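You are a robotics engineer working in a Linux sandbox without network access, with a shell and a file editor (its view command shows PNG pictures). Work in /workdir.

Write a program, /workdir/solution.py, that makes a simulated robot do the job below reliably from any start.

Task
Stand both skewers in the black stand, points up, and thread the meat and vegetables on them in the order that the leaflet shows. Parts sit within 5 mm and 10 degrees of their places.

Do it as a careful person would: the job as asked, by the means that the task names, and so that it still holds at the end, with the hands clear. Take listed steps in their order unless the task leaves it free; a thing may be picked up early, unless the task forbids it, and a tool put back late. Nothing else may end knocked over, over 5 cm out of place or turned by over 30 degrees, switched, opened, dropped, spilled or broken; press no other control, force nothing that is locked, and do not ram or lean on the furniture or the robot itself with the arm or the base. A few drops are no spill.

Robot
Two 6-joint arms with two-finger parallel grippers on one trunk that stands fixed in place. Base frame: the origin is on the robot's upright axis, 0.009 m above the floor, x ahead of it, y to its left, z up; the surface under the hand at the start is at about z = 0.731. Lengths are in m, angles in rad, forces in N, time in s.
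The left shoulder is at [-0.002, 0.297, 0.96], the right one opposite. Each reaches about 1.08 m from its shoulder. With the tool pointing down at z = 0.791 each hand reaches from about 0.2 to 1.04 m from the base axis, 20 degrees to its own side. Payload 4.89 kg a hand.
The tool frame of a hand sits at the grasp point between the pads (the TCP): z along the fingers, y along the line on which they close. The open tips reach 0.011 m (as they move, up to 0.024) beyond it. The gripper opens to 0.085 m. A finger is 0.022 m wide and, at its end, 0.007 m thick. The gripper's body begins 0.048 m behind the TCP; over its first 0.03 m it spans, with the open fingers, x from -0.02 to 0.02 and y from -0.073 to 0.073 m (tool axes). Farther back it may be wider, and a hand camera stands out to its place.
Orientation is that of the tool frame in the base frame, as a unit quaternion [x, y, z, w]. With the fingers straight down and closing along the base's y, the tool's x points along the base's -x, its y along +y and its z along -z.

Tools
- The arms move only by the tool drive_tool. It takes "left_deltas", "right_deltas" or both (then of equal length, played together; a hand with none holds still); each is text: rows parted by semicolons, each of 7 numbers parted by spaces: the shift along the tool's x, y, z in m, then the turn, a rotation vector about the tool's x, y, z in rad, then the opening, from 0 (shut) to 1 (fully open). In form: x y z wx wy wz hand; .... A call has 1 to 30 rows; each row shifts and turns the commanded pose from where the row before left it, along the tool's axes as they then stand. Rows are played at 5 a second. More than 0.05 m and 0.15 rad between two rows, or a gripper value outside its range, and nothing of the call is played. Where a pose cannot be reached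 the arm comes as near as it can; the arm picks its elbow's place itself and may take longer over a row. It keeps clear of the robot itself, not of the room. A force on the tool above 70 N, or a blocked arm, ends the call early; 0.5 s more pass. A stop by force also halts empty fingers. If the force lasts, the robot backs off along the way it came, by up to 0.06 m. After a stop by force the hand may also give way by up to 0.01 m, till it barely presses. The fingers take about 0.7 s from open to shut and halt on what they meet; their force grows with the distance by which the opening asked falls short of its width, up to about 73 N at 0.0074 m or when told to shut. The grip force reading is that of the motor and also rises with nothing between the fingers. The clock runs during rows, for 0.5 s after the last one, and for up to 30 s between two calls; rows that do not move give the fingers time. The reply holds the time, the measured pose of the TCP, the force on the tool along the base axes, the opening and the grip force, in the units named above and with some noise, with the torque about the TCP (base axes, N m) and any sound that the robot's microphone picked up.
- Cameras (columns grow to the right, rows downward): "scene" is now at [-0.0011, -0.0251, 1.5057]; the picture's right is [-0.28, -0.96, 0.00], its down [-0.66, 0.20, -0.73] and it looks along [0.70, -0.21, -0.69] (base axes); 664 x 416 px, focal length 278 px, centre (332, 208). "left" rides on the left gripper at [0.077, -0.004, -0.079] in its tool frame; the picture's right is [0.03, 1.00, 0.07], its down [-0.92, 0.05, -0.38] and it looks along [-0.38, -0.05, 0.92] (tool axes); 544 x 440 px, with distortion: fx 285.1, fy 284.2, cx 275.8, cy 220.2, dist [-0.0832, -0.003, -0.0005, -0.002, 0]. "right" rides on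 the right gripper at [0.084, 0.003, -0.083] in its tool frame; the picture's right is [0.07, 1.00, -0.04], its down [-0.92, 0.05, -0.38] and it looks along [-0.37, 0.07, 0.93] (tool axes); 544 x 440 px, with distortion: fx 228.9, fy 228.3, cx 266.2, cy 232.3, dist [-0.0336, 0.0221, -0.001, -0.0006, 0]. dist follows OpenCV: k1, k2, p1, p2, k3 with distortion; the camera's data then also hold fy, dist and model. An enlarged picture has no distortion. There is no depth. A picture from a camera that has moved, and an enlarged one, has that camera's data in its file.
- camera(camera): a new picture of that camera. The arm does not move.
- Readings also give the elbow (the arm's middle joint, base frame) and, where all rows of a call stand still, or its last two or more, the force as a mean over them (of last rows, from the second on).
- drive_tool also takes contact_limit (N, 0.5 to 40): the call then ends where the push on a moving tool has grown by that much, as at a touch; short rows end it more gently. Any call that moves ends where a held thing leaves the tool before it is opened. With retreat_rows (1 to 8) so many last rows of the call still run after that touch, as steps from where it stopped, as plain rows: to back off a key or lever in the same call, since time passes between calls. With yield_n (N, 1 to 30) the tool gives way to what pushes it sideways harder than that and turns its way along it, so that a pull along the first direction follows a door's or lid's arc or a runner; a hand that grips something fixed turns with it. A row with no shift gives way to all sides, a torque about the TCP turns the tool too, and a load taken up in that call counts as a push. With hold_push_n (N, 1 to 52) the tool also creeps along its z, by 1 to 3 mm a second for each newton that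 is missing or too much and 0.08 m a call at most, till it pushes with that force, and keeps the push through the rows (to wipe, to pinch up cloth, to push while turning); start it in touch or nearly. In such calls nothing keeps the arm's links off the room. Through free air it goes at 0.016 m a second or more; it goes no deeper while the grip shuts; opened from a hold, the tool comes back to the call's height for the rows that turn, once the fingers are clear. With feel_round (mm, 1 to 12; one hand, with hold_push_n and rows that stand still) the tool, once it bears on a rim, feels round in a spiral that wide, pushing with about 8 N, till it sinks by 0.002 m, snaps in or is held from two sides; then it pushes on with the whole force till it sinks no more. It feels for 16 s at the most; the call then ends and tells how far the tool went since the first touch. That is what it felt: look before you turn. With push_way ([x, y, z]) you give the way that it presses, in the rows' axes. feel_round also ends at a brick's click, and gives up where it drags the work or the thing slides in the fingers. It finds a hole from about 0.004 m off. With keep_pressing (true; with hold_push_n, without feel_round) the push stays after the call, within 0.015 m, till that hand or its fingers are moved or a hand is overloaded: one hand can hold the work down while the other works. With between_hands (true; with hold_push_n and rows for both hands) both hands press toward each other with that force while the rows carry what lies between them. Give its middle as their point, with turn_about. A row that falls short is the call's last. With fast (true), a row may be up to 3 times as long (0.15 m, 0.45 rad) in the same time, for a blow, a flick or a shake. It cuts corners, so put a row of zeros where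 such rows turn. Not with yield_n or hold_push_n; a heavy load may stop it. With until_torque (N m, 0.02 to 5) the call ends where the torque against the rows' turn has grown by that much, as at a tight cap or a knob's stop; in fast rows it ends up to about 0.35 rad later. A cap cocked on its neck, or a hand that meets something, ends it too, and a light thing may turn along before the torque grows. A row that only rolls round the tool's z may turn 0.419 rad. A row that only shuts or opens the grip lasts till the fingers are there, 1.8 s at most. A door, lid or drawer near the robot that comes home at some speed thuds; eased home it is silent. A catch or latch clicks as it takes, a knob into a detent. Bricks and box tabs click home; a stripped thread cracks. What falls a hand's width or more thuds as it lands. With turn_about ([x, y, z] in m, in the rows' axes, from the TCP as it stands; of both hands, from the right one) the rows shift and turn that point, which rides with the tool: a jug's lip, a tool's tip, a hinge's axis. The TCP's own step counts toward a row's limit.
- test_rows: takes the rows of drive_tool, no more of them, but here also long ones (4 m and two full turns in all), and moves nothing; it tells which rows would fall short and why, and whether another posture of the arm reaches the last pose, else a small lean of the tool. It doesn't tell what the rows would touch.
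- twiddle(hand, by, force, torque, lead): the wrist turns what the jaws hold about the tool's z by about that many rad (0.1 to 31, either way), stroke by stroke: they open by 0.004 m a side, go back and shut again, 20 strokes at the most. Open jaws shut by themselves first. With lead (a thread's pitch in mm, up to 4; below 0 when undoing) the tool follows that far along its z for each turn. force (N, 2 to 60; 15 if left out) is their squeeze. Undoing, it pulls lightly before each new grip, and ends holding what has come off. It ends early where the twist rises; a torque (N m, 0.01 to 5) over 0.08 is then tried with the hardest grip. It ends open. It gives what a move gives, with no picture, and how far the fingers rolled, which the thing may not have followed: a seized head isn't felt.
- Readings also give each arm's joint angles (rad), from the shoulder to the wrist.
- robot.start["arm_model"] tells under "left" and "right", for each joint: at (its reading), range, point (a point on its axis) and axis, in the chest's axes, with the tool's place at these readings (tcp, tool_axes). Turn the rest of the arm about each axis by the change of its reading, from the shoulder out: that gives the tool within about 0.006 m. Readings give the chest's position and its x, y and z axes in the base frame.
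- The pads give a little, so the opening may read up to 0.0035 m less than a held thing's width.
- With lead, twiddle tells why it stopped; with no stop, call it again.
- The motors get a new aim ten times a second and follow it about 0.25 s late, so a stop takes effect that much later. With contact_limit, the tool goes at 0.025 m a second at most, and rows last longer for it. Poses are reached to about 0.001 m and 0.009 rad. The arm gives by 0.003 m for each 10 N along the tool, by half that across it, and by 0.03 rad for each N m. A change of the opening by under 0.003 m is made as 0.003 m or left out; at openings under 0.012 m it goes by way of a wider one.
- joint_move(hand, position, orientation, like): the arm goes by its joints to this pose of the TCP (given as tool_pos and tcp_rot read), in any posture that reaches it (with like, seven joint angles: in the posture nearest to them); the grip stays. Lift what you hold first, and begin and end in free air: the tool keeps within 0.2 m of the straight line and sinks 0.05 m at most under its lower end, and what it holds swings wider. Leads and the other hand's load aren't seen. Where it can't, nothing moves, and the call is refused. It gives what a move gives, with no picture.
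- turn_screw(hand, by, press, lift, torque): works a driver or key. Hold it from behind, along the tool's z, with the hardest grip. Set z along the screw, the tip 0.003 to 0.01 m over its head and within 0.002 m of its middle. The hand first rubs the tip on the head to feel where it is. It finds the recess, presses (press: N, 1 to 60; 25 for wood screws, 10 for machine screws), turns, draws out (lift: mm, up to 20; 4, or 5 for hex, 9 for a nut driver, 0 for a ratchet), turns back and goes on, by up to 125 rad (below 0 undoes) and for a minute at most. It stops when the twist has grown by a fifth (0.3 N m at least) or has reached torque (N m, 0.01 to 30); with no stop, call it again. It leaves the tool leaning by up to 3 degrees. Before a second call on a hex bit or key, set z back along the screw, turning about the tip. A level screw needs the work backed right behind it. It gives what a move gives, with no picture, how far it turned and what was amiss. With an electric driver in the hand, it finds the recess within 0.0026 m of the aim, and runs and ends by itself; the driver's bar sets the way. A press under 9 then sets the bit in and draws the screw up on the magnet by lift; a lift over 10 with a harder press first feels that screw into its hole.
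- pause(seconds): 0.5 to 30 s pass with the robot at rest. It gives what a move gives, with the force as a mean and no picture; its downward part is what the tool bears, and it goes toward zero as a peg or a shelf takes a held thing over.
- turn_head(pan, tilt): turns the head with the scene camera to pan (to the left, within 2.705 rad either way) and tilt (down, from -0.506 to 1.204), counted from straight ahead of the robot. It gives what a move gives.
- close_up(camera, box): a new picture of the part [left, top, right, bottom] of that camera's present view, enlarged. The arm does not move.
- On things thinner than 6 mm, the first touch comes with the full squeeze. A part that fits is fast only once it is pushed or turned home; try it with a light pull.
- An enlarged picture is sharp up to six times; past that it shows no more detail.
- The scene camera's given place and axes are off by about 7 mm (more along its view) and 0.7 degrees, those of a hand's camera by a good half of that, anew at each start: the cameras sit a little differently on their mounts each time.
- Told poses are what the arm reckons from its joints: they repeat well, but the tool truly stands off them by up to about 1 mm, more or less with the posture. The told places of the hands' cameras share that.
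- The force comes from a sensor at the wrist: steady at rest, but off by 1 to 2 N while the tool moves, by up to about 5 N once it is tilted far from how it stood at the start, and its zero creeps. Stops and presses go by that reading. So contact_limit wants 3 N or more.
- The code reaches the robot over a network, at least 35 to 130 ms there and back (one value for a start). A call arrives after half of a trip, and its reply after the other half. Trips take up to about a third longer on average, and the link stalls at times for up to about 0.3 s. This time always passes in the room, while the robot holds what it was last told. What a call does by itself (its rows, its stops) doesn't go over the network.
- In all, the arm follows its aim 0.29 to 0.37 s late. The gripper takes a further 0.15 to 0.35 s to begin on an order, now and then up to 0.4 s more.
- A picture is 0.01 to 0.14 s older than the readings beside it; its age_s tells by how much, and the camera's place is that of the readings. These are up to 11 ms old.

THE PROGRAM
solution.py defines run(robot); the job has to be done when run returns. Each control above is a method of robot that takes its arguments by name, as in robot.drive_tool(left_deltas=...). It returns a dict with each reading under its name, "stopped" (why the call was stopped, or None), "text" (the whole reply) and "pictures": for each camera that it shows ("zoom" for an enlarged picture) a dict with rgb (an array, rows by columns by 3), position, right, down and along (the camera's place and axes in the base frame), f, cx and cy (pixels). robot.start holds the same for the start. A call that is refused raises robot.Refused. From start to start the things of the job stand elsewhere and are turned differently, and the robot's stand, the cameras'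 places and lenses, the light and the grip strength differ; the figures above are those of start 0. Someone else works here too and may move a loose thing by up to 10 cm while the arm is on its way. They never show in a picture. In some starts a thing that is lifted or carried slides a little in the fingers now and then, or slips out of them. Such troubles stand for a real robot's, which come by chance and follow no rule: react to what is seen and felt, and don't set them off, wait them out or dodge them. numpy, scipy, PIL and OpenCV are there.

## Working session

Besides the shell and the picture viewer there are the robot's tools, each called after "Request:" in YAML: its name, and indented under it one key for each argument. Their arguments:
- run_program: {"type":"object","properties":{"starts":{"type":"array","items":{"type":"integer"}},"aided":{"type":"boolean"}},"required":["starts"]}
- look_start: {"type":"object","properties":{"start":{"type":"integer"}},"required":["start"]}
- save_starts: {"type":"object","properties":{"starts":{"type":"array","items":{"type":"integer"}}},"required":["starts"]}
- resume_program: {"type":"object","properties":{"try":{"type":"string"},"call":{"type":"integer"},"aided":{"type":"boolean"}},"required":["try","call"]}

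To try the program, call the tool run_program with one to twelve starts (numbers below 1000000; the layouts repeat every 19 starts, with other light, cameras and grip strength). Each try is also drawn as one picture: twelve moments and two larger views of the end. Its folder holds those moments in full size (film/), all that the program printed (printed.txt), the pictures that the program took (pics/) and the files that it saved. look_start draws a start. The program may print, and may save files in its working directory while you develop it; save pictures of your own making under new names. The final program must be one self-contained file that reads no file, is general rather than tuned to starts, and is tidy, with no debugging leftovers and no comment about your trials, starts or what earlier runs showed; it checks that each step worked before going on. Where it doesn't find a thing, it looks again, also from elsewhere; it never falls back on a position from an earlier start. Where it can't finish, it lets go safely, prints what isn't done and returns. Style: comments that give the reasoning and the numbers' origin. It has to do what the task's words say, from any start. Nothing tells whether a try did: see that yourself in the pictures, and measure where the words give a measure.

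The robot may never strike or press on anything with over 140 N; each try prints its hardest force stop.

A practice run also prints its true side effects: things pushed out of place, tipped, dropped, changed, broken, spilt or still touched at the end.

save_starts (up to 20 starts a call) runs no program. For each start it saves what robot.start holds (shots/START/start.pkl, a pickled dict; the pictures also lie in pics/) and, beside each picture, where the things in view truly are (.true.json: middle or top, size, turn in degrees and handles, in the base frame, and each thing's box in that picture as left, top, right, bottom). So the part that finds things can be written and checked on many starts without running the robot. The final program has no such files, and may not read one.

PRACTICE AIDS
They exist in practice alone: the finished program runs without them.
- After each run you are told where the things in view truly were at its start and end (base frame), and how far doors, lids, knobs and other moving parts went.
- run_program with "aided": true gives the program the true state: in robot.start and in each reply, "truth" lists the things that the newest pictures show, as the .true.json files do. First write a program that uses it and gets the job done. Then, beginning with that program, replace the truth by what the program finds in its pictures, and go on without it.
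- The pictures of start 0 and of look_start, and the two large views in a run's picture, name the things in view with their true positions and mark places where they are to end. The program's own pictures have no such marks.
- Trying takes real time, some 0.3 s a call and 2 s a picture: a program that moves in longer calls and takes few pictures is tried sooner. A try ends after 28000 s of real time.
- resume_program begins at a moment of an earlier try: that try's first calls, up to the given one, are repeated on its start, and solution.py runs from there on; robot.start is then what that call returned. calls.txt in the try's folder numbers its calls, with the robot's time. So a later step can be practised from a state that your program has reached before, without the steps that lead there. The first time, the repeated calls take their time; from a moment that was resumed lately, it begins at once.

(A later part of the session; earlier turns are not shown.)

Request:
run_program:
  starts: [612,707,308,403]
  aided: true

```text
start 612: the program ran to its end; ended at 94 s after 74 calls; force stops 0; side effects: none; picture: runs/054_start612/film.png
truly, at the start (base frame, m): skewer stand middle [0.855, -0.288, 0.754], turned -103.0 degrees; steel skewer middle [0.648, -0.26, 0.763], turned 170.0 degrees; steel skewer middle [0.695, -0.294, 0.763], turned 159.0 degrees; red onion round middle [0.662, -0.607, 0.744], turned -80.0 degrees; lamb cube middle [0.91, -0.082, 0.76], turned -3.0 degrees; green pepper chunk middle [0.888, -0.679, 0.756], turned -94.0 degrees; lamb cube middle [0.825, -0.08, 0.76], turned 134.0 degrees; small tomato middle [0.837, -0.52, 0.762], turned 141.0 degrees; aubergine round middle [0.92, -0.576, 0.759], turned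 -17.0 degrees; kofte ball middle [0.78, -0.019, 0.758], turned 29.0 degrees; aubergine round middle [0.732, -0.526, 0.749], turned -8.0 degrees; kofte ball middle [0.961, 0.026, 0.748], turned 89.0 degrees; small tomato middle [0.622, -0.541, 0.752], turned -8.0 degrees; meat board middle [0.814, -0.035, 0.741], turned -77.0 degrees; skewer rest middle [0.679, -0.258, 0.751], turned -116.0 degrees; vegetable board middle [0.839, -0.596, 0.741], turned -102.0 degrees
truly, at the end (base frame, m): skewer stand middle [0.855, -0.288, 0.754], turned -103.0 degrees; steel skewer middle [0.648, -0.26, 0.763], turned 170.0 degrees; steel skewer middle [0.695, -0.294, 0.763], turned 159.0 degrees; lamb cube middle [0.91, -0.081, 0.76], turned -3.0 degrees; lamb cube middle [0.825, -0.08, 0.76], turned 134.0 degrees; small tomato middle [0.837, -0.52, 0.762], turned 141.0 degrees; aubergine round middle [0.92, -0.576, 0.759], turned -17.0 degrees; kofte ball middle [0.895, 0.003, 0.758], turned -105.0 degrees; aubergine round middle [0.732, -0.526, 0.749], turned -8.0 degrees; kofte ball middle [0.961, 0.026, 0.748], turned 89.0 degrees; meat board middle [0.815, -0.034, 0.741], turned -77.0 degrees; skewer rest middle [0.679, -0.258, 0.751], turned -116.0 degrees; kebab leaflet middle [1.194, -0.116, 0.869], turned -90.0 degrees
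EVENT 9 touches 4 40.49999999999999 [(0.0408, 0.5), (0.0408, 0.4), (0.0408, 0.8), (0.0408, 0.3), (0.0408, 0.2), (0.0408, 0.8), (0.0408, 0.8), (0.0408, 0.1)] [('kofte ball', [115.0, 22.0, 0.0], -134.0)]

start 707: the program ran to its end; ended at 578 s after 498 calls; force stops 0; side effects: none; picture: runs/054_start707/film.png
truly, at the start (base frame, m): skewer stand middle [0.855, -0.288, 0.754], turned -103.0 degrees; steel skewer middle [0.648, -0.26, 0.763], turned 170.0 degrees; steel skewer middle [0.695, -0.294, 0.763], turned 159.0 degrees; red onion round middle [0.662, -0.607, 0.744], turned -80.0 degrees; lamb cube middle [0.91, -0.082, 0.76], turned -3.0 degrees; green pepper chunk middle [0.888, -0.679, 0.756], turned -94.0 degrees; lamb cube middle [0.825, -0.08, 0.76], turned 134.0 degrees; small tomato middle [0.837, -0.52, 0.762], turned 141.0 degrees; aubergine round middle [0.92, -0.576, 0.759], turned -17.0 degrees; kofte ball middle [0.78, -0.019, 0.758], turned 29.0 degrees; aubergine round middle [0.732, -0.526, 0.749], turned -8.0 degrees; kofte ball middle [0.961, 0.026, 0.748], turned 89.0 degrees; small tomato middle [0.622, -0.541, 0.752], turned -8.0 degrees; meat board middle [0.814, -0.035, 0.741], turned -77.0 degrees; skewer rest middle [0.679, -0.258, 0.751], turned -116.0 degrees
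truly, at the end (base frame, m): skewer stand middle [0.855, -0.288, 0.754], turned -103.0 degrees; steel skewer middle [0.648, -0.26, 0.763], turned 170.0 degrees; steel skewer middle [0.695, -0.294, 0.763], turned 159.0 degrees; red onion round middle [0.662, -0.607, 0.744], turned -80.0 degrees; lamb cube middle [0.91, -0.081, 0.76], turned -3.0 degrees; lamb cube middle [0.825, -0.08, 0.76], turned 134.0 degrees; kofte ball middle [0.782, -0.018, 0.758], turned 23.0 degrees; kofte ball middle [0.961, 0.026, 0.748], turned 89.0 degrees; meat board middle [0.814, -0.035, 0.741], turned -77.0 degrees; skewer rest middle [0.679, -0.258, 0.751], turned -116.0 degrees; kebab leaflet middle [1.194, -0.116, 0.869], turned -90.0 degrees
none; touches 65 39.77999999999998 {'name': 'kofte ball', 'centre': [0.782, -0.018, 0.758], 'size': [0.041, 0.04, 0.024], 'yaw': 23.0, 'tilt': 0, 'foot_top_z': [0.746, 0.77]}

start 308: the program ran to its end; ended at 162 s after 138 calls; force stops 0; side effects: none; picture: runs/054_start308/film.png
truly, at the start (base frame, m): skewer stand middle [0.855, -0.288, 0.754], turned -103.0 degrees; steel skewer middle [0.648, -0.26, 0.763], turned 170.0 degrees; steel skewer middle [0.695, -0.294, 0.763], turned 159.0 degrees; red onion round middle [0.662, -0.607, 0.744], turned -80.0 degrees; lamb cube middle [0.91, -0.082, 0.76], turned -3.0 degrees; green pepper chunk middle [0.888, -0.679, 0.756], turned -94.0 degrees; lamb cube middle [0.825, -0.08, 0.76], turned 134.0 degrees; small tomato middle [0.837, -0.52, 0.762], turned 141.0 degrees; aubergine round middle [0.92, -0.576, 0.759], turned -17.0 degrees; kofte ball middle [0.78, -0.019, 0.758], turned 29.0 degrees; aubergine round middle [0.732, -0.526, 0.749],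 turned -8.0 degrees; kofte ball middle [0.961, 0.026, 0.748], turned 89.0 degrees; small tomato middle [0.622, -0.541, 0.752], turned -8.0 degrees; meat board middle [0.814, -0.035, 0.741], turned -77.0 degrees; skewer rest middle [0.679, -0.258, 0.751], turned -116.0 degrees
truly, at the end (base frame, m): skewer stand middle [0.855, -0.288, 0.754], turned -103.0 degrees; steel skewer middle [0.642, -0.272, 0.763], turned 168.0 degrees; steel skewer middle [0.693, -0.295, 0.763], turned 158.0 degrees; red onion round middle [0.662, -0.607, 0.744], turned -80.0 degrees; lamb cube middle [0.909, -0.093, 0.754], turned 7.0 degrees; lamb cube middle [0.821, -0.096, 0.76], turned 136.0 degrees; small tomato middle [0.837, -0.52, 0.762], turned 141.0 degrees; aubergine round middle [0.92, -0.576, 0.759], turned -17.0 degrees; kofte ball middle [0.792, -0.023, 0.758], turned 53.0 degrees; aubergine round middle [0.732, -0.526, 0.749], turned -8.0 degrees; kofte ball middle [0.961, 0.026, 0.748], turned 89.0 degrees; meat board middle [0.794, -0.073, 0.741], turned -77.0 degrees; skewer rest middle [0.677, -0.262, 0.751], turned -117.0 degrees; kebab leaflet middle [1.194, -0.116, 0.869], turned -90.0 degrees
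EVENT 18 touches 15 40.37999999999999 [(0.0409, 0.4), (0.0409, 0.2), (0.0413, 0.8), (0.0409, 0.8), (0.0409, 0.2), (0.0409, 0.4), (0.0413, 0.9), (0.0413, 5.8)] [('steel skew', [-6.0, -12.0, 0.0], -2.0), ('lamb cube', [-1.0, -11.0, -6.0], 10.0), ('lamb cube', [-4.0, -16.0, 0.0], 2.0), ('kofte ball', [11.0, 1.0, 8.0], 28.0)]

start 403: the program ran to its end; ended at 115 s after 90 calls; force stops 0; side effects: none; picture: runs/054_start403/film.png
truly, at the start (base frame, m): skewer stand middle [0.855, -0.288, 0.754], turned -103.0 degrees; steel skewer middle [0.648, -0.26, 0.763], turned 166.0 degrees; steel skewer middle [0.695, -0.294, 0.763], turned 159.0 degrees; red onion round middle [0.662, -0.607, 0.744], turned -80.0 degrees; lamb cube middle [0.91, -0.082, 0.76], turned -3.0 degrees; green pepper chunk middle [0.888, -0.679, 0.756], turned -94.0 degrees; lamb cube middle [0.825, -0.08, 0.76], turned 134.0 degrees; small tomato middle [0.837, -0.52, 0.762], turned 141.0 degrees; aubergine round middle [0.92, -0.576, 0.759], turned -17.0 degrees; kofte ball middle [0.78, -0.019, 0.758], turned 29.0 degrees; aubergine round middle [0.732, -0.526, 0.749], turned -8.0 degrees; kofte ball middle [0.961, 0.026, 0.748], turned 89.0 degrees; small tomato middle [0.622, -0.541, 0.752], turned -8.0 degrees; meat board middle [0.814, -0.035, 0.741], turned -77.0 degrees
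truly, at the end (base frame, m): skewer stand middle [0.855, -0.288, 0.754], turned -103.0 degrees; steel skewer middle [0.648, -0.26, 0.763], turned 166.0 degrees; steel skewer middle [0.695, -0.294, 0.763], turned 159.0 degrees; red onion round middle [0.662, -0.607, 0.744], turned -80.0 degrees; lamb cube middle [0.91, -0.081, 0.76], turned -3.0 degrees; lamb cube middle [0.825, -0.08, 0.76], turned 134.0 degrees; small tomato middle [0.837, -0.52, 0.762], turned 141.0 degrees; aubergine round middle [0.92, -0.576, 0.759], turned -17.0 degrees; kofte ball middle [0.834, -0.03, 0.758], turned 121.0 degrees; aubergine round middle [0.732, -0.526, 0.749], turned -8.0 degrees; kofte ball middle [0.961, 0.026, 0.748], turned 89.0 degrees; meat board middle [0.815, -0.034, 0.741], turned -77.0 degrees; skewer rest middle [0.679, -0.258, 0.751], turned -116.0 degrees; kebab leaflet middle [1.194, -0.116, 0.869], turned -90.0 degrees
EVENT 11 touches 6 40.25999999999999 [(0.0408, 1.1), (0.0408, 0.2), (0.0408, 0.5), (0.0408, 0.0), (0.0408, 0.5), (0.0411, 1.0), (0.0411, 0.3), (0.0408, 0.1)] [('kofte ball', [54.0, -11.0, 0.0], 92.0)]
```

```bash
cd /workdir; cp dev/final_12a.py solution.py
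```

```text
(no output)
```

```bash
cd /workdir; ls; cmp solution.py dev/final_12a.py && echo same; wc -l solution.py; cat dev/exp12.py
```

```text
dev
pics
runs
shots
solution.py
start0
tmp
same
1699 solution.py

import pickle
def run(robot):
    np.set_printoptions(precision=1, suppress=True)
    arm = Arm(robot, 'right'); left = Arm(robot, 'left')
    left.swing(Pose(np.array([0.4, 0.55, 1.1]), hand_axes(0, 0, 0)))
    arm.swing(Pose(np.array([0.32, -0.8, 1.1]), hand_axes(0, 0, 0)))
    T0 = robot.camera(camera='scene')['truth']
    def moved(T):
        return [(a['name'][:10], (np.subtract(b['centre'], a['centre']) * 1000).round().tolist(), b['yaw'] - a['yaw']) for a, b in zip(T0, T) if np.linalg.norm(np.subtract(b['centre'], a['centre'])) > .005]
    pose = Pose(np.array([0.7705, -0.0194, 0.7714]), hand_axes(5 * DEG, FOOD_TILT))
    arm.swing(arm.above(pose, 1.07)); arm.opening = .054; arm.move(pose + .04 * UP); arm.lower(pose, 3 * MM)
    opening = 41.1 * MM; out = []; touch = 0
    for i in range(70):
        arm.jaws(opening, rest=0); F = []
        for j in range(5):
            r = robot.pause(seconds=.5); F.append(r['right_grip_force']); out.append((i, opening, r['time_s'], r['right_gripper_width'], F[-1], r['right_contact_force'], r['truth'], r['text']))
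            if moved(r['truth']): break
        touch += np.mean(F) > .15
        if moved(r['truth']):
            print('EVENT', i, 'touches', touch, opening / MM, [(o[3], o[4]) for o in out[-8:]], moved(robot.pause(seconds=2)['truth'])); break
        if np.mean(F) < .4: opening -= .12 * MM
        arm.jaws(47.8 * MM, rest=0)
    else: print('none; touches', touch, opening / MM, [t for t in r['truth'] if 'kofte' in t['name']][0])
    pickle.dump(out, open('out.pkl', 'wb'))
    arm.jaws(.054); arm.move(pose + .1 * UP)
```

```bash
cd /workdir/dev/parts; wc -l *; cat 20_robot.py
```

```text
  102 10_geometry.py
   73 15_things.py
  272 20_robot.py
   67 30_calib.py
  103 40_fit.py
  231 50_find.py
  204 60_table.py
  172 70_plan.py
  136 75_look.py
   66 78_held.py
  287 80_cook.py
 1713 total
# ---------------------------------------------------------------- cameras and arms

def camera_pose(picture):
    axes = np.column_stack([picture["right"], picture["down"], picture["along"]])
    return Pose(np.array(picture["position"], float), axes)


def lit_pixels(rgb):
    """A sample of the pixels that are neither dark nor overexposed: their colours at brightness 1, their brightness."""
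    some = rgb[::4, ::4].reshape(-1, 3).astype(np.float32)
    light = some.mean(1)
    lit = (light > 0.55 * np.percentile(light, 75)) & (some.max(1) < 250)
    return some[lit] / light[lit, None], light[lit]


class View:
    """An enlarged picture. These have no distortion, so a pinhole model is exact."""

    def __init__(self, camera, picture):
        self.camera = camera
        self.rgb = np.ascontiguousarray(picture["rgb"], np.uint8)
        self.told = camera_pose(picture)
        self.f = picture["f"]
        # The camera's data count from the picture's corner, arrays from a pixel's middle.
        self.centre = np.array([picture["cx"], picture["cy"]]) - 0.5

    @property
    def pose(self):
        return self.told @ self.camera.error

    def pixels(self, points):
        local = self.pose.inverse()(points)
        return local[..., :2] / np.maximum(local[..., 2:], 0.01) * self.f + self.centre

    def rays(self, pixels):
        xy = (np.asarray(pixels, float) - self.centre) / self.f
        return unit(np.concatenate([xy, np.ones_like(xy[..., :1])], -1)) @ self.pose.m.T

    def on_level(self, pixels, z):
        eye, rays = self.pose.p, self.rays(pixels)
        return eye + rays * (z - eye[2]) / rays[..., 2:]

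    def scale(self, point):
        """Pixels per metre at this point."""
        return self.f / max(self.pose.inverse()(point)[2], 0.01)

    def shows(self, pixels, margin=0):
        size = np.array(self.rgb.shape[1::-1])
        return ((pixels >= margin) & (pixels < size - 1 - margin)).all(-1)

    def colours(self):
        """The picture divided by its commonest near-grey, so that the table is about (1, 1, 1)."""
        rgb = cv2.GaussianBlur(self.rgb.astype(np.float32), (0, 0), 0.7)
        tints, light = lit_pixels(rgb)
        grey = np.ptp(tints / self.camera.cast, axis=1) < 0.36
        if grey.sum() < 200:
            return rgb / (self.camera.cast * max(np.median(rgb), 1))
        return rgb / (np.median(tints[grey], 0) * np.median(light[grey]))

    def sight(self, tint):
        """This view, and an image that tells how much of a tint each pixel has."""
        return self, self.colours @ np.float32(tint)


class Camera:
    def __init__(self, robot, name, arm=None):
        self.robot, self.name, self.arm = robot, name, arm
        picture = robot.start["pictures"][name]
        self.size = np.array(picture["rgb"].shape[1::-1], float)
        self.f, self.centre = picture["f"], np.array([picture["cx"], picture["cy"]])
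        self.mount = self.carrier().inverse() @ camera_pose(picture)
        self.error = Pose(np.zeros(3))
        self.cast = np.ones(3, np.float32)  # how it shows grey

    def carrier(self):
        return self.arm.pose if self.arm else Pose(np.zeros(3))

    def look(self, point, radius):
        """A picture enlarged so far that it just holds a ball of this radius."""
        local = (self.carrier() @ self.mount @ self.error).inverse()(point)
        depth = max(local[2], 0.01)
        half_rows = self.f * radius * np.linalg.norm(local) / depth ** 2
        half = self.size * np.clip(half_rows / self.size[1], 1 / 12, 1 / 2)  # sharp up to 6 times
        middle = np.clip(local[:2] / depth * self.f + self.centre, half, self.size - half)
        box = [float(v) for v in (*(middle - half), *(middle + half))]
        view = View(self, self.robot.close_up(camera=self.name, box=box)["pictures"]["zoom"])
        if not self.arm:
            self.mount = view.told  # the head may have turned
        return view


class Arm:
    # Link lengths, from the joint axes in robot.start["arm_model"].
    SIDESTEP, UPPER, FORE, CRANK, HAND = 0.134, 0.425, 0.392, 0.100, 0.242
    FULLY_OPEN = 0.085
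    TOUCH = 0.4  # N; the least grip force that stands out from the reading's noise

    def __init__(self, robot, name):
        self.robot, self.name = robot, name
        self.side = 1 if name == "left" else -1
        self.model = robot.start["arm_model"][name]
        self.base = np.add(robot.start["chest position"], self.model["point"][0])
        self.ranges = np.array(self.model["range"])
        self.read(robot.start)
        self.aim, self.opening = self.pose, self.width
        self.strength = None  # the grip force of the shut jaws, once it is measured
        self.camera = Camera(robot, name, self)

    def read(self, reply):
        def get(key):
            return np.array(reply[f"{self.name}_{key}"], float)
        self.pose = Pose(get("tool_pos"), Rotation.from_quat(get("tcp_rot")).as_matrix())
        self.force, self.angles = get("contact_force"), get("joint angles")
        self.width, self.squeeze = float(get("gripper_width")), float(get("grip_force"))

    def inward(self, pose):
        """The level way back along the arm's plane. Going that way leaves the wrist's roll as it is."""
        wrist = pose.p - self.HAND * pose.axis
        sidestep = np.arcsin(min(self.SIDESTEP / apart(wrist, self.base), 1))
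        return -level(bearing(wrist - self.base) + self.side * sidestep)

    def posture(self, pose):
        """Joint angles (elbow up, wrist unflipped) and the wrist's links; None if out of reach."""
        z, out = pose.axis, -self.inward(pose)
        wrist = pose.p - self.HAND * z
        if apart(wrist, self.base) < 0.2:
            return None
        across = np.cross(UP, out)
        crank = unit(np.cross(z, across))
        bend = wrist - self.CRANK * crank
        far, high = (bend - self.base) @ out, (bend - self.base)[2]
        cosine = (far ** 2 + high ** 2 - self.UPPER ** 2 - self.FORE ** 2) / (2 * self.UPPER * self.FORE)
        if abs(cosine) > 0.97:  # a nearly straight elbow follows rows badly
            return None
        elbow = np.arccos(cosine)
        shoulder = np.arctan2(far, high) - np.arctan2(self.FORE * np.sin(elbow), self.UPPER + self.FORE * cosine)
        roll = np.arctan2(np.cross(crank, pose.m[:, 0]) @ z, -crank @ pose.m[:, 0])
        angles = np.array([-self.side * bearing(out), shoulder, 0.0, elbow,
                           shoulder + elbow + np.arctan2(crank[2], crank @ out),
                           np.arccos(-self.side * z @ across), self.side * roll])
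        margin = np.minimum(angles - self.ranges[:, 0], self.ranges[:, 1] - angles)
        if np.delete(margin, 2).min() < 0.03:  # the third reading is a fixed joint
            return None
        forearm_end = self.base + far * out + high * UP
        forearm = np.sin(shoulder + elbow) * out + np.cos(shoulder + elbow) * UP
        return angles, [wrist, bend, forearm_end, forearm_end - 0.2 * forearm]

    def reaches(self, *poses):
        """Whether all these poses can be had in turn without the wrist unwinding."""
        postures = [self.posture(pose) for pose in poses]
        return all(postures) and np.ptp([angles[6] for angles, _ in postures]) < 2

    def above(self, pose, z):
        """The pose raised to this height, and drawn in as far as the arm's reach asks up there."""
        top = Pose(at_height(pose.p, z), pose.m)
        return next(filter(self.posture, (top + far * self.inward(top) for far in np.arange(0, 0.21, 0.04))), top)

    def angles_at(self, pose):
        posture = self.posture(pose)
        if not posture:
            raise Setback(f"a place is out of the {self.name} arm's reach")
        return posture[0]

    def on_the_way(self, pose, share):
        """The pose at this share of the straight line to another, turned as the joints would turn it."""
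        changes = self.angles + share * (self.angles_at(pose) - self.angles) - self.model["at"]
        turn = functools.reduce(np.matmul, rot(changes[:, None] * self.model["axis"]))
        return Pose(self.aim.p + share * (pose.p - self.aim.p), turn @ np.transpose(self.model["tool_axes"]))

    def swing(self, pose, splits=3):
        """Go by the joints; both ends have to be in free air."""
        try:
            reply = self.robot.joint_move(hand=self.name, position=pose.p.tolist(), like=self.angles_at(pose).tolist(),
                                          orientation=Rotation.from_matrix(pose.m).as_quat().tolist())
        except self.robot.Refused as refusal:
            log('refused', splits, refusal)  #dbg
            if not splits:
                raise Setback(f"a move was refused: {refusal}") from None
            # A wide turn of the wrist would let the tool sink too far, half of it does not.
            self.swing(self.on_the_way(pose, 0.5), splits - 1)
            self.swing(pose, splits - 1)
            return
        self.read(reply)
        self.aim = self.pose if reply["stopped"] else pose
        if reply["stopped"]:
            raise Setback(reply["stopped"])

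    def carry(self, pose):
        """As swing, but at 0.12 m a second where rows can do it, so that a load that slips is not flung away."""
        turning = np.abs(self.angles_at(pose) - self.angles).sum()
        count = int(max(np.linalg.norm(pose.p - self.aim.p) / 0.025, turning / 0.12)) + 1
        path = [self.on_the_way(pose, i / count) for i in range(1, count)] + [pose]
        if not all(map(self.reaches, [self.aim] + path, path)):
            log('! carried by swing')  #dbg
            return self.swing(pose)
        stopped = self.follow(path)
        if stopped:
            raise Setback(stopped)

    def follow(self, path, **guards):
        """Go through these poses, one in each row; tells why it stopped early."""
        steps = [before.inverse() @ after for before, after in zip([self.aim] + path, path)]
        grip = np.clip(self.opening / self.FULLY_OPEN, 0, 1)
        rows = [" ".join(f"{v:.6f}" for v in (*step.p, *Rotation.from_matrix(step.m).as_rotvec(), grip))
                for step in steps]
        for first in range(0, len(rows), 30):
            reply = self.robot.drive_tool(**{f"{self.name}_deltas": ";".join(rows[first:first + 30])}, **guards)
            self.read(reply)
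            if reply["stopped"] or "out of reach" in reply["text"]:
                self.aim = self.pose  # after a stop, rows count from where the tool stands
                return reply["stopped"] or f"a place is out of the {self.name} arm's reach"
        self.aim = path[-1]
        return None

    def drive(self, pose, step=0.04, rest=0, **guards):
        """Go straight in rows of at most this step, then stand for some; tells why it stopped early."""
        shift = pose.p - self.aim.p
        turn = Rotation.from_matrix(self.aim.m.T @ pose.m).as_rotvec()
        count = int(np.ceil(max(np.linalg.norm(shift) / step, np.linalg.norm(turn) / 0.12, 1)))
        path = [Pose(self.aim.p + shift * i / count, self.aim.m @ rot(turn * i / count)) for i in range(1, count)]
        return self.follow(path + [pose] * (1 + rest), **guards)

    def move(self, pose, **how):
        """Drive where nothing should be in the way."""
        stopped = self.drive(pose, **how)
        if stopped:
            raise Setback(stopped)

    def jaws(self, opening, rest=4):
        self.opening = opening
        return self.drive(self.aim, rest=rest)  # the gripper may begin 0.75 s late

    def feel(self):
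        """The grip force and the opening at rest. In touch one reading is off by 0.3 N, so they are means."""
        readings = []
        while len(readings) < 2 or len(readings) < 5 and np.mean(readings, 0)[0] > 0.15:
            self.read(self.robot.pause(seconds=0.5))
            readings.append((self.squeeze, self.width))
        log('  feel', [r[0] for r in readings])  #dbg
        return np.mean(readings, 0)

    def lower(self, pose, step=2 * MM, force=3.5):
        """Go on till the hand is there or touches (the sensor drifts by 3 N); tells how far short it ended."""
        self.drive(pose, step=step, contact_limit=force)
        return np.linalg.norm(self.aim.p - pose.p)

    def pinch(self, width, firmer=0):
        """Close on soft food by feel, till it pushes back enough or, if too soft for that, gives by half a millimetre.

        A millimetre under its width the jaws press with 20 N and crush it. Short of that their force
        grows to about a twentieth of their strength, so half of this is safe; it is some five times
        a piece's weight. As the jaws take no step under 3 mm, each try begins from farther out. They
        stop up to 0.7 mm short, and differently each time, so after a touch the same opening is asked again.
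        """
        opening, skin = width + 1.3 * MM, 0.0
        wanted = (1 + 0.15 * firmer) * (self.TOUCH + self.strength / 36)
        while opening > width - 4 * MM:
            self.jaws(opening, rest=0)
            squeeze, gap = self.feel()
            log('  pinch', (opening - width) / MM, (gap - width) / MM, squeeze)  #dbg
            touches = squeeze > self.TOUCH
            skin = max(skin, gap) if touches or skin else 0.0
            if touches and (squeeze > wanted or skin - gap > (0.55 + 0.3 * firmer) * MM):
                log('pinched', (opening - width) / MM, (gap - width) / MM, squeeze, (skin - gap) / MM)  #dbg
                return
            if touches:
                opening, wanted = opening - 0.03 * firmer * MM, wanted * (0.985 if firmer else 0.92)
            else:
                opening -= 0.12 * MM
            self.jaws(width + 8 * MM, rest=0)
        raise Setback("the fingers closed on nothing")
```

```bash
cd /workdir/dev/parts; cat 15_things.py 70_plan.py
```

```text
# ---------------------------------------------------------------- the things of the job

def lump(width, height, rounding, squareness=2.0):
    """Points on a solid about z (sizes in mm) with rounded rims; squareness 2 makes it round."""
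    turn, rim = np.linspace(0, 2 * np.pi, 40, endpoint=False), np.linspace(0, np.pi / 2, 7)
    ring = np.column_stack([np.cos(turn), np.sin(turn), 0 * turn])
    ring /= np.linalg.norm(ring, squareness, axis=1, keepdims=True)
    return MM * np.vstack([ring * (width / 2 - rounding * (1 - np.cos(a)))
                           + side * UP * (height / 2 - rounding * (1 - np.sin(a))) for a in rim for side in (-1, 1)])


# Weights for red, green and blue. Those of a hue sum to zero, so grey in any light gives zero.
REDNESS = np.array([1, -0.5, -0.5])
GREENNESS = np.array([-0.5, 1, -0.5])
YELLOWNESS = np.array([0.8, 0.2, -1])
DARKNESS = -np.ones(3) / 3


@dataclass(eq=False)
class Kind:
    """A kind of food. Each piece is alike above and below, with a 7 mm bore along its z."""
    name: str
    shape: np.ndarray
    girth: float          # the opening at which the pads first feel it, across its flats
    tint: np.ndarray      # scaled so that the skin stands out from the table by about 1
    hue: tuple            # range of the skin's hue in degrees, red being 0
    saturation: tuple     # range of its chroma over the sum of red, green and blue
    square: bool = False

    @property
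    def height(self):
        return np.ptp(self.shape[:, 2])

    @property
    def radius(self):
        return apart(self.shape, UP).max()


ONION = Kind("onion", lump(37.8, 16, 2), 38.3 * MM, REDNESS / 0.17, (-48, 2), (0.03, 0.24))
LAMB = Kind("lamb", lump(32.4, 28, 5, 4.1), 32.5 * MM, REDNESS / 0.3, (-14, 20), (0.16, 0.37), square=True)
PEPPER = Kind("pepper", lump(31.3, 20, 2.7, 2.6), 31.5 * MM, GREENNESS / 0.2, (66, 120), (0.1, 0.42), square=True)
TOMATO = Kind("tomato", lump(39.8, 32, 14.5), 36.2 * MM, REDNESS / 0.6, (-16, 24), (0.33, 1))
AUBERGINE = Kind("aubergine", lump(45.3, 26, 1.7), 45.5 * MM, DARKNESS / 0.7 + YELLOWNESS / 0.3, (-180, 180), (0, 0.13))
KOFTE = Kind("kofte", lump(41.5, 24, 9), 39.8 * MM, REDNESS / 0.3, (-1, 31), (0.11, 0.28))
KINDS = (ONION, LAMB, PEPPER, TOMATO, AUBERGINE, KOFTE)

# The leaflet's order from the guard up: the lamb shish on the left, the aubergine kebab on the right.
RECIPES = ((ONION, LAMB, PEPPER, LAMB, TOMATO), (AUBERGINE, KOFTE, AUBERGINE, KOFTE, TOMATO))


class Plate:
    """A flat thing with rounded corners (sizes in mm), its long side along y, its origin on the table."""

    def __init__(self, length, width, corner, low, high, tint):
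        self.corner, self.top, self.tint = corner * MM, high * MM, tint
        self.core = MM * np.array([width / 2 - corner, length / 2 - corner])
        arc = np.array([self.corner * level(angle) + [*self.core, 0] for angle in np.linspace(0, np.pi / 2, 10)])
        self.shape = np.vstack([arc * [x, y, 0] + UP * z * MM for x in (-1, 1) for y in (-1, 1) for z in (low, high)])


STAND = Plate(220, 110, 41, 3, 14, DARKNESS / 0.6)
REST = Plate(175, 100, 1, 0, 6, YELLOWNESS / 0.4)
LARGE_BOARD = Plate(268.5, 178.5, 1, 9, 10, -DARKNESS / 0.4)
SMALL_BOARD = Plate(198.5, 178.5, 1, 9, 10, -DARKNESS / 0.4)

# A skewer's z runs toward its point, from the shoulder on which it seats. Parts: from, to, radius.
TANG, HANDLE, GUARD, SHAFT = MM * np.array([[-26, 0, 4], [0, 32, 7.5], [32, 35, 16.5], [35, 198, 2.25]])
SKEWER_ON_REST = 27 * MM
BETWEEN_NOTCHES = MM * np.array([[9, 56, 27], [-9, 56, 27]])  # in the rest's frame; the notches are at x = 30 and -30
SIDES = (0, 1)  # left and right
SOCKETS = MM * np.array([[0, 55, 36], [0, -55, 36]])  # their mouths in the stand's frame

WITHIN_REACH = ((0.5, 1.12), (-1.0, 0.6))  # x and y of the table that a tilted hand can work on
# ---------------------------------------------------------------- choosing how to hold things

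# At this tilt a skewer passes in front of the hand's camera, and the wrist stays 40 mm over the table.
FOOD_TILT = 49 * DEG
# At 45 degrees to a skewer, the hand is as steep when that stands as when it lies. The others are for tight places.
SLANTS = DEG * np.array([45, 20, 0, -20])
PAD_CORNER = MM * np.array([-9, 0, 21])     # 2.5 mm inside the pads' lowest corner at that tilt
PAD_MIDDLE = MM * np.array([-3, 0, 15])     # a shaft through here runs across the whole pad
CAMERA_EDGE = MM * np.array([97, 0, -82])   # where the camera's housing comes nearest to a skewer
SHAFT_GRIP = GUARD[1] + 24 * MM             # the pads just clear the guard
TRAVEL = 0.34                               # over the table: the skewers' points, a piece, and 0.05 of sinking
SKEWER_TRAVEL = TRAVEL + 0.06               # a held skewer hangs so much lower than a piece
TIGHT, ROOMY = 1.5 * MM, 8 * MM


@dataclass(eq=False)
class Visit:
    """A pose of the hand among the things, reached straight down from a gate above them."""
    arm: Arm
    pose: Pose
    gate: Pose
    opening: float
    cost: float

    @property
    def winding(self):
        """Which way the wrist is wound. With the camera on top it is near one of its two stops."""
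        return round(self.arm.angles_at(self.pose)[6] / np.pi)


def cheapest(visits):
    return min(filter(None, visits), key=lambda visit: visit.cost, default=None)


def visit(table, arm, pose, opening, blocks, cost=0.0, height=TRAVEL):
    """The visit to this pose, dearer where it is tight or far; None if it cannot be made."""
    if not arm.posture(pose):
        return None
    room = table.room(arm, pose, opening, blocks)
    if room < TIGHT:
        return None
    gate = arm.above(pose, table.z + height)
    # The pose has to stay in reach when a last look shifts it a little.
    spare = [Pose(pose.p - 5 * MM * arm.inward(pose), rot(UP * turn * DEG) @ pose.m) for turn in (-2, 2)]
    slope = [Pose(p, pose.m) for p in np.linspace(pose.p, gate.p, 12)] if apart(gate.p, pose.p) else []
    if not arm.reaches(gate, pose, *spare, *slope) or any(table.room(arm, at, opening, blocks) < TIGHT for at in slope):
        return None
    stretch = 5 * max(0.9 - arm.angles_at(gate)[3], 0) + 50 * apart(gate.p, pose.p)
    return Visit(arm, pose, gate, opening, cost + max(ROOMY - room, 0) / MM + stretch + 8 * table.failures_like(pose))


def width_between_pads(piece, axes):
    shape = piece.kind.shape
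    return piece.kind.girth + np.ptp(piece.pose(shape) @ axes[:, 1]) - np.ptp(shape[:, 0])


def downward(axes):
    """Down, as nearly as the plane of the pads allows."""
    return unit(np.cross(np.cross(UP, axes[:, 1]), axes[:, 1]))


def holds_on_piece(table, arm, piece, tilt):
    """Visits that put the pads on a piece's sides, the hand at this tilt against its bore."""
    kind, blocks = piece.kind, table.blocks(but=piece)
    for flip, degrees in itertools.product((0, np.pi), range(0, 360, 10)):
        frame = piece.pose.m @ rot(AHEAD * flip)
        axes = frame @ hand_axes(degrees * DEG, tilt)
        if axes[2, 2] > -0.6 or abs(axes[2, 1]) > 0.45:  # the hand, or one finger, would be too low
            continue
        # Taken across its corners a piece may turn and come loose, the more so the farther they stand out.
        askew = 5 * off_square(degrees * DEG) * (kind.radius - kind.shape[:, 0].max()) / MM + 12 * abs(axes[2, 1])
        sideways = 1.5 * (1 - unit(piece.pose.p - arm.base) @ axes[:, 2])
        # The pads' lower corner goes 5 mm over the piece's foot, but no deeper than keeps its middle on them.
        down = -frame[:, 2] if frame[2, 2] > 0.7 else downward(axes)
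        depth = min((kind.shape @ (down @ frame)).max() - 5 * MM, 11 * MM)
        corner = PAD_CORNER * [np.clip(-2 * down @ axes[:, 0], -1, 1), 1, 1]
        for higher, play in itertools.product((0, 4 * MM, 9 * MM), (14 * MM, 8 * MM)):
            pose = pose_with(axes, corner, piece.pose.p + (depth - higher) * down)
            cost = askew + sideways + 20 * higher / kind.height + (14 * MM - play) / (4 * MM)
            found = visit(table, arm, pose, width_between_pads(piece, axes) + play, blocks, cost)
            yield found
            if not arm.posture(pose) or found and found.cost < cost + 1.5:
                break


def upright_grip(tool, piece):
    """A piece's pose in the tool's frame, its z taken as the end of the bore that is nearer the camera."""
    grip = tool.inverse() @ piece
    return grip if grip.axis @ CAMERA_EDGE > 0 else Pose(grip.p, grip.m @ rot(AHEAD * np.pi))


def righting(grip):
    """The hand's axes that make the held thing stand upright, with the fingers heading straight ahead."""
    return rot(-UP * bearing(grip.m[2])) @ grip.m.T


def way_onto_skewer(table, hold, side, kind, grip):
    """The visit that sets a piece from this hold on its seat; grip is the piece's pose in the tool's frame."""
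    axes, blocks = righting(grip), table.blocks(but=side)
    corner, camera = (np.array([PAD_CORNER, CAMERA_EDGE]) - grip.p) @ axes.T
    # Where the pads stand out under the piece, it is let go a little higher and slides home.
    place = table.seat(side) + UP * max(kind.height / 2, 4 * MM - corner[2])
    if camera[0] > -2 * SHAFT[2] and place[2] + camera[2] < table.point(side)[2] + 0.03:
        return None
    normal = bearing(table.plates[STAND].m[:, 0])
    ways = [visit(table, hold.arm, pose_with(rot(UP * (normal + degrees * DEG)) @ axes, grip.p, place),
                  kind.girth + 14 * MM, blocks, abs(degrees) / 15) for degrees in range(-80, 81, 5)]
    for way in filter(None, ways):
        way.cost += 5 * abs(way.winding - hold.winding)  # a lightly held piece creeps while the wrist rolls it over
        if kind.square:  # the leaflet shows it square to the stand
            way.cost += (off_square(bearing(way.pose.m @ grip.m[:, 0]) - normal) / (3 * DEG)) ** 2
    return cheapest(ways)


def best_hold(table, arms, piece, side):
    """The best hold from which a piece can go straight onto this skewer."""
    best, least = None, np.inf
    holds = [hold for arm in arms for hold in holds_on_piece(table, arm, piece, FOOD_TILT) if hold]
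    for hold in sorted(holds, key=lambda hold: hold.cost):
        way = hold.cost < least and way_onto_skewer(table, hold, side, piece.kind, upright_grip(hold.pose, piece.pose))
        if way and hold.cost + way.cost < least:
            best, least = hold, hold.cost + way.cost
    return best


def detour(table, arms, piece, side):
    """The two visits that take a piece anyhow and set it down on a board so that best_hold finds a way."""
    holds = [cheapest(holds_on_piece(table, arm, piece, tilt))
             for arm in arms for tilt in (0, FOOD_TILT / 2, FOOD_TILT, np.pi / 2, np.pi - FOOD_TILT)]
    kind, pose, blocks = piece.kind, piece.pose, table.blocks(but=piece)
    laid = turn_onto(pose.axis, UP) @ pose.m if pose.axis[2] > 0.7 else pose.m
    for spot, degrees in itertools.product(table.free_spots()[:10], sorted(range(-180, 180, 30), key=abs)):
        axes = rot(UP * degrees * DEG) @ laid
        there = Pose(spot - UP * (kind.shape @ axes[2]).min(), axes)
        ways = {visit(table, hold.arm, there @ pose.inverse() @ hold.pose, hold.opening, blocks, hold.cost): hold
                for hold in holds if hold}
        way = cheapest(ways)
        onward = way and best_hold(table, arms, Piece(kind, there, piece.score), side)
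        if onward and table.room(onward.arm, onward.pose, onward.opening, blocks) > 3 * TIGHT:
            return ways[way], way
    raise Setback(f"the {kind.name} cannot be taken")


def hold_on_skewer(table, arm, skewer, slant):
    """The visit that takes a lying skewer by its shaft, the fingers slanting toward the handle by this angle.

    Off its rest the shaft lies low, and is taken nearer the pads' corner.
    """
    axes, blocks = hand_axes(bearing(-skewer.axis), slant - np.arcsin(skewer.axis[2]) / 2), table.blocks(but=skewer)
    points = np.linspace(PAD_MIDDLE, PAD_CORNER, 3) * [np.sign(slant), 1, 1]
    return cheapest(visit(table, arm, pose_with(axes, point, skewer(UP * (SHAFT_GRIP + along * MM))), 24 * MM,
                          blocks, 3 * shallow + along / 3, SKEWER_TRAVEL)
                    for shallow, point in enumerate(points) for along in range(0, 61, 15))


def way_into_socket(table, arm, side, grip):
    """The visit that seats a held skewer. The hand comes from the side, so the head sees the other way across."""
    axes, blocks, socket = righting(grip), table.blocks(but=side), table.socket(side)
    turns = {degrees: rot(UP * (bearing(socket) - arm.side * degrees * DEG)) for degrees in range(35, 100, 5)}
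    return cheapest(visit(table, arm, pose_with(turn @ axes, grip.p, socket), 34 * MM, blocks,
                          abs(degrees - 80) / 10, SKEWER_TRAVEL) for degrees, turn in turns.items())


def way_for_skewer(table, arm, side, grip):
    """Into the socket or, where the hand would come too low for that, back onto the rest to be taken anew."""
    way = way_into_socket(table, arm, side, grip) if -grip.axis[2] > np.sin(np.mean(SLANTS[:2])) else None
    if way or REST not in table.plates:
        return way
    rest = table.plates[REST]
    place = max(rest(BETWEEN_NOTCHES), key=lambda place: min(apart(place, other.p) for other in table.skewers))
    axes = rest.m @ rot(-UP * np.pi / 2) @ rot(LEFT * np.pi / 2) @ righting(grip)
    return visit(table, arm, pose_with(axes, grip.p, place), 20 * MM, table.blocks(), 20, SKEWER_TRAVEL)
```

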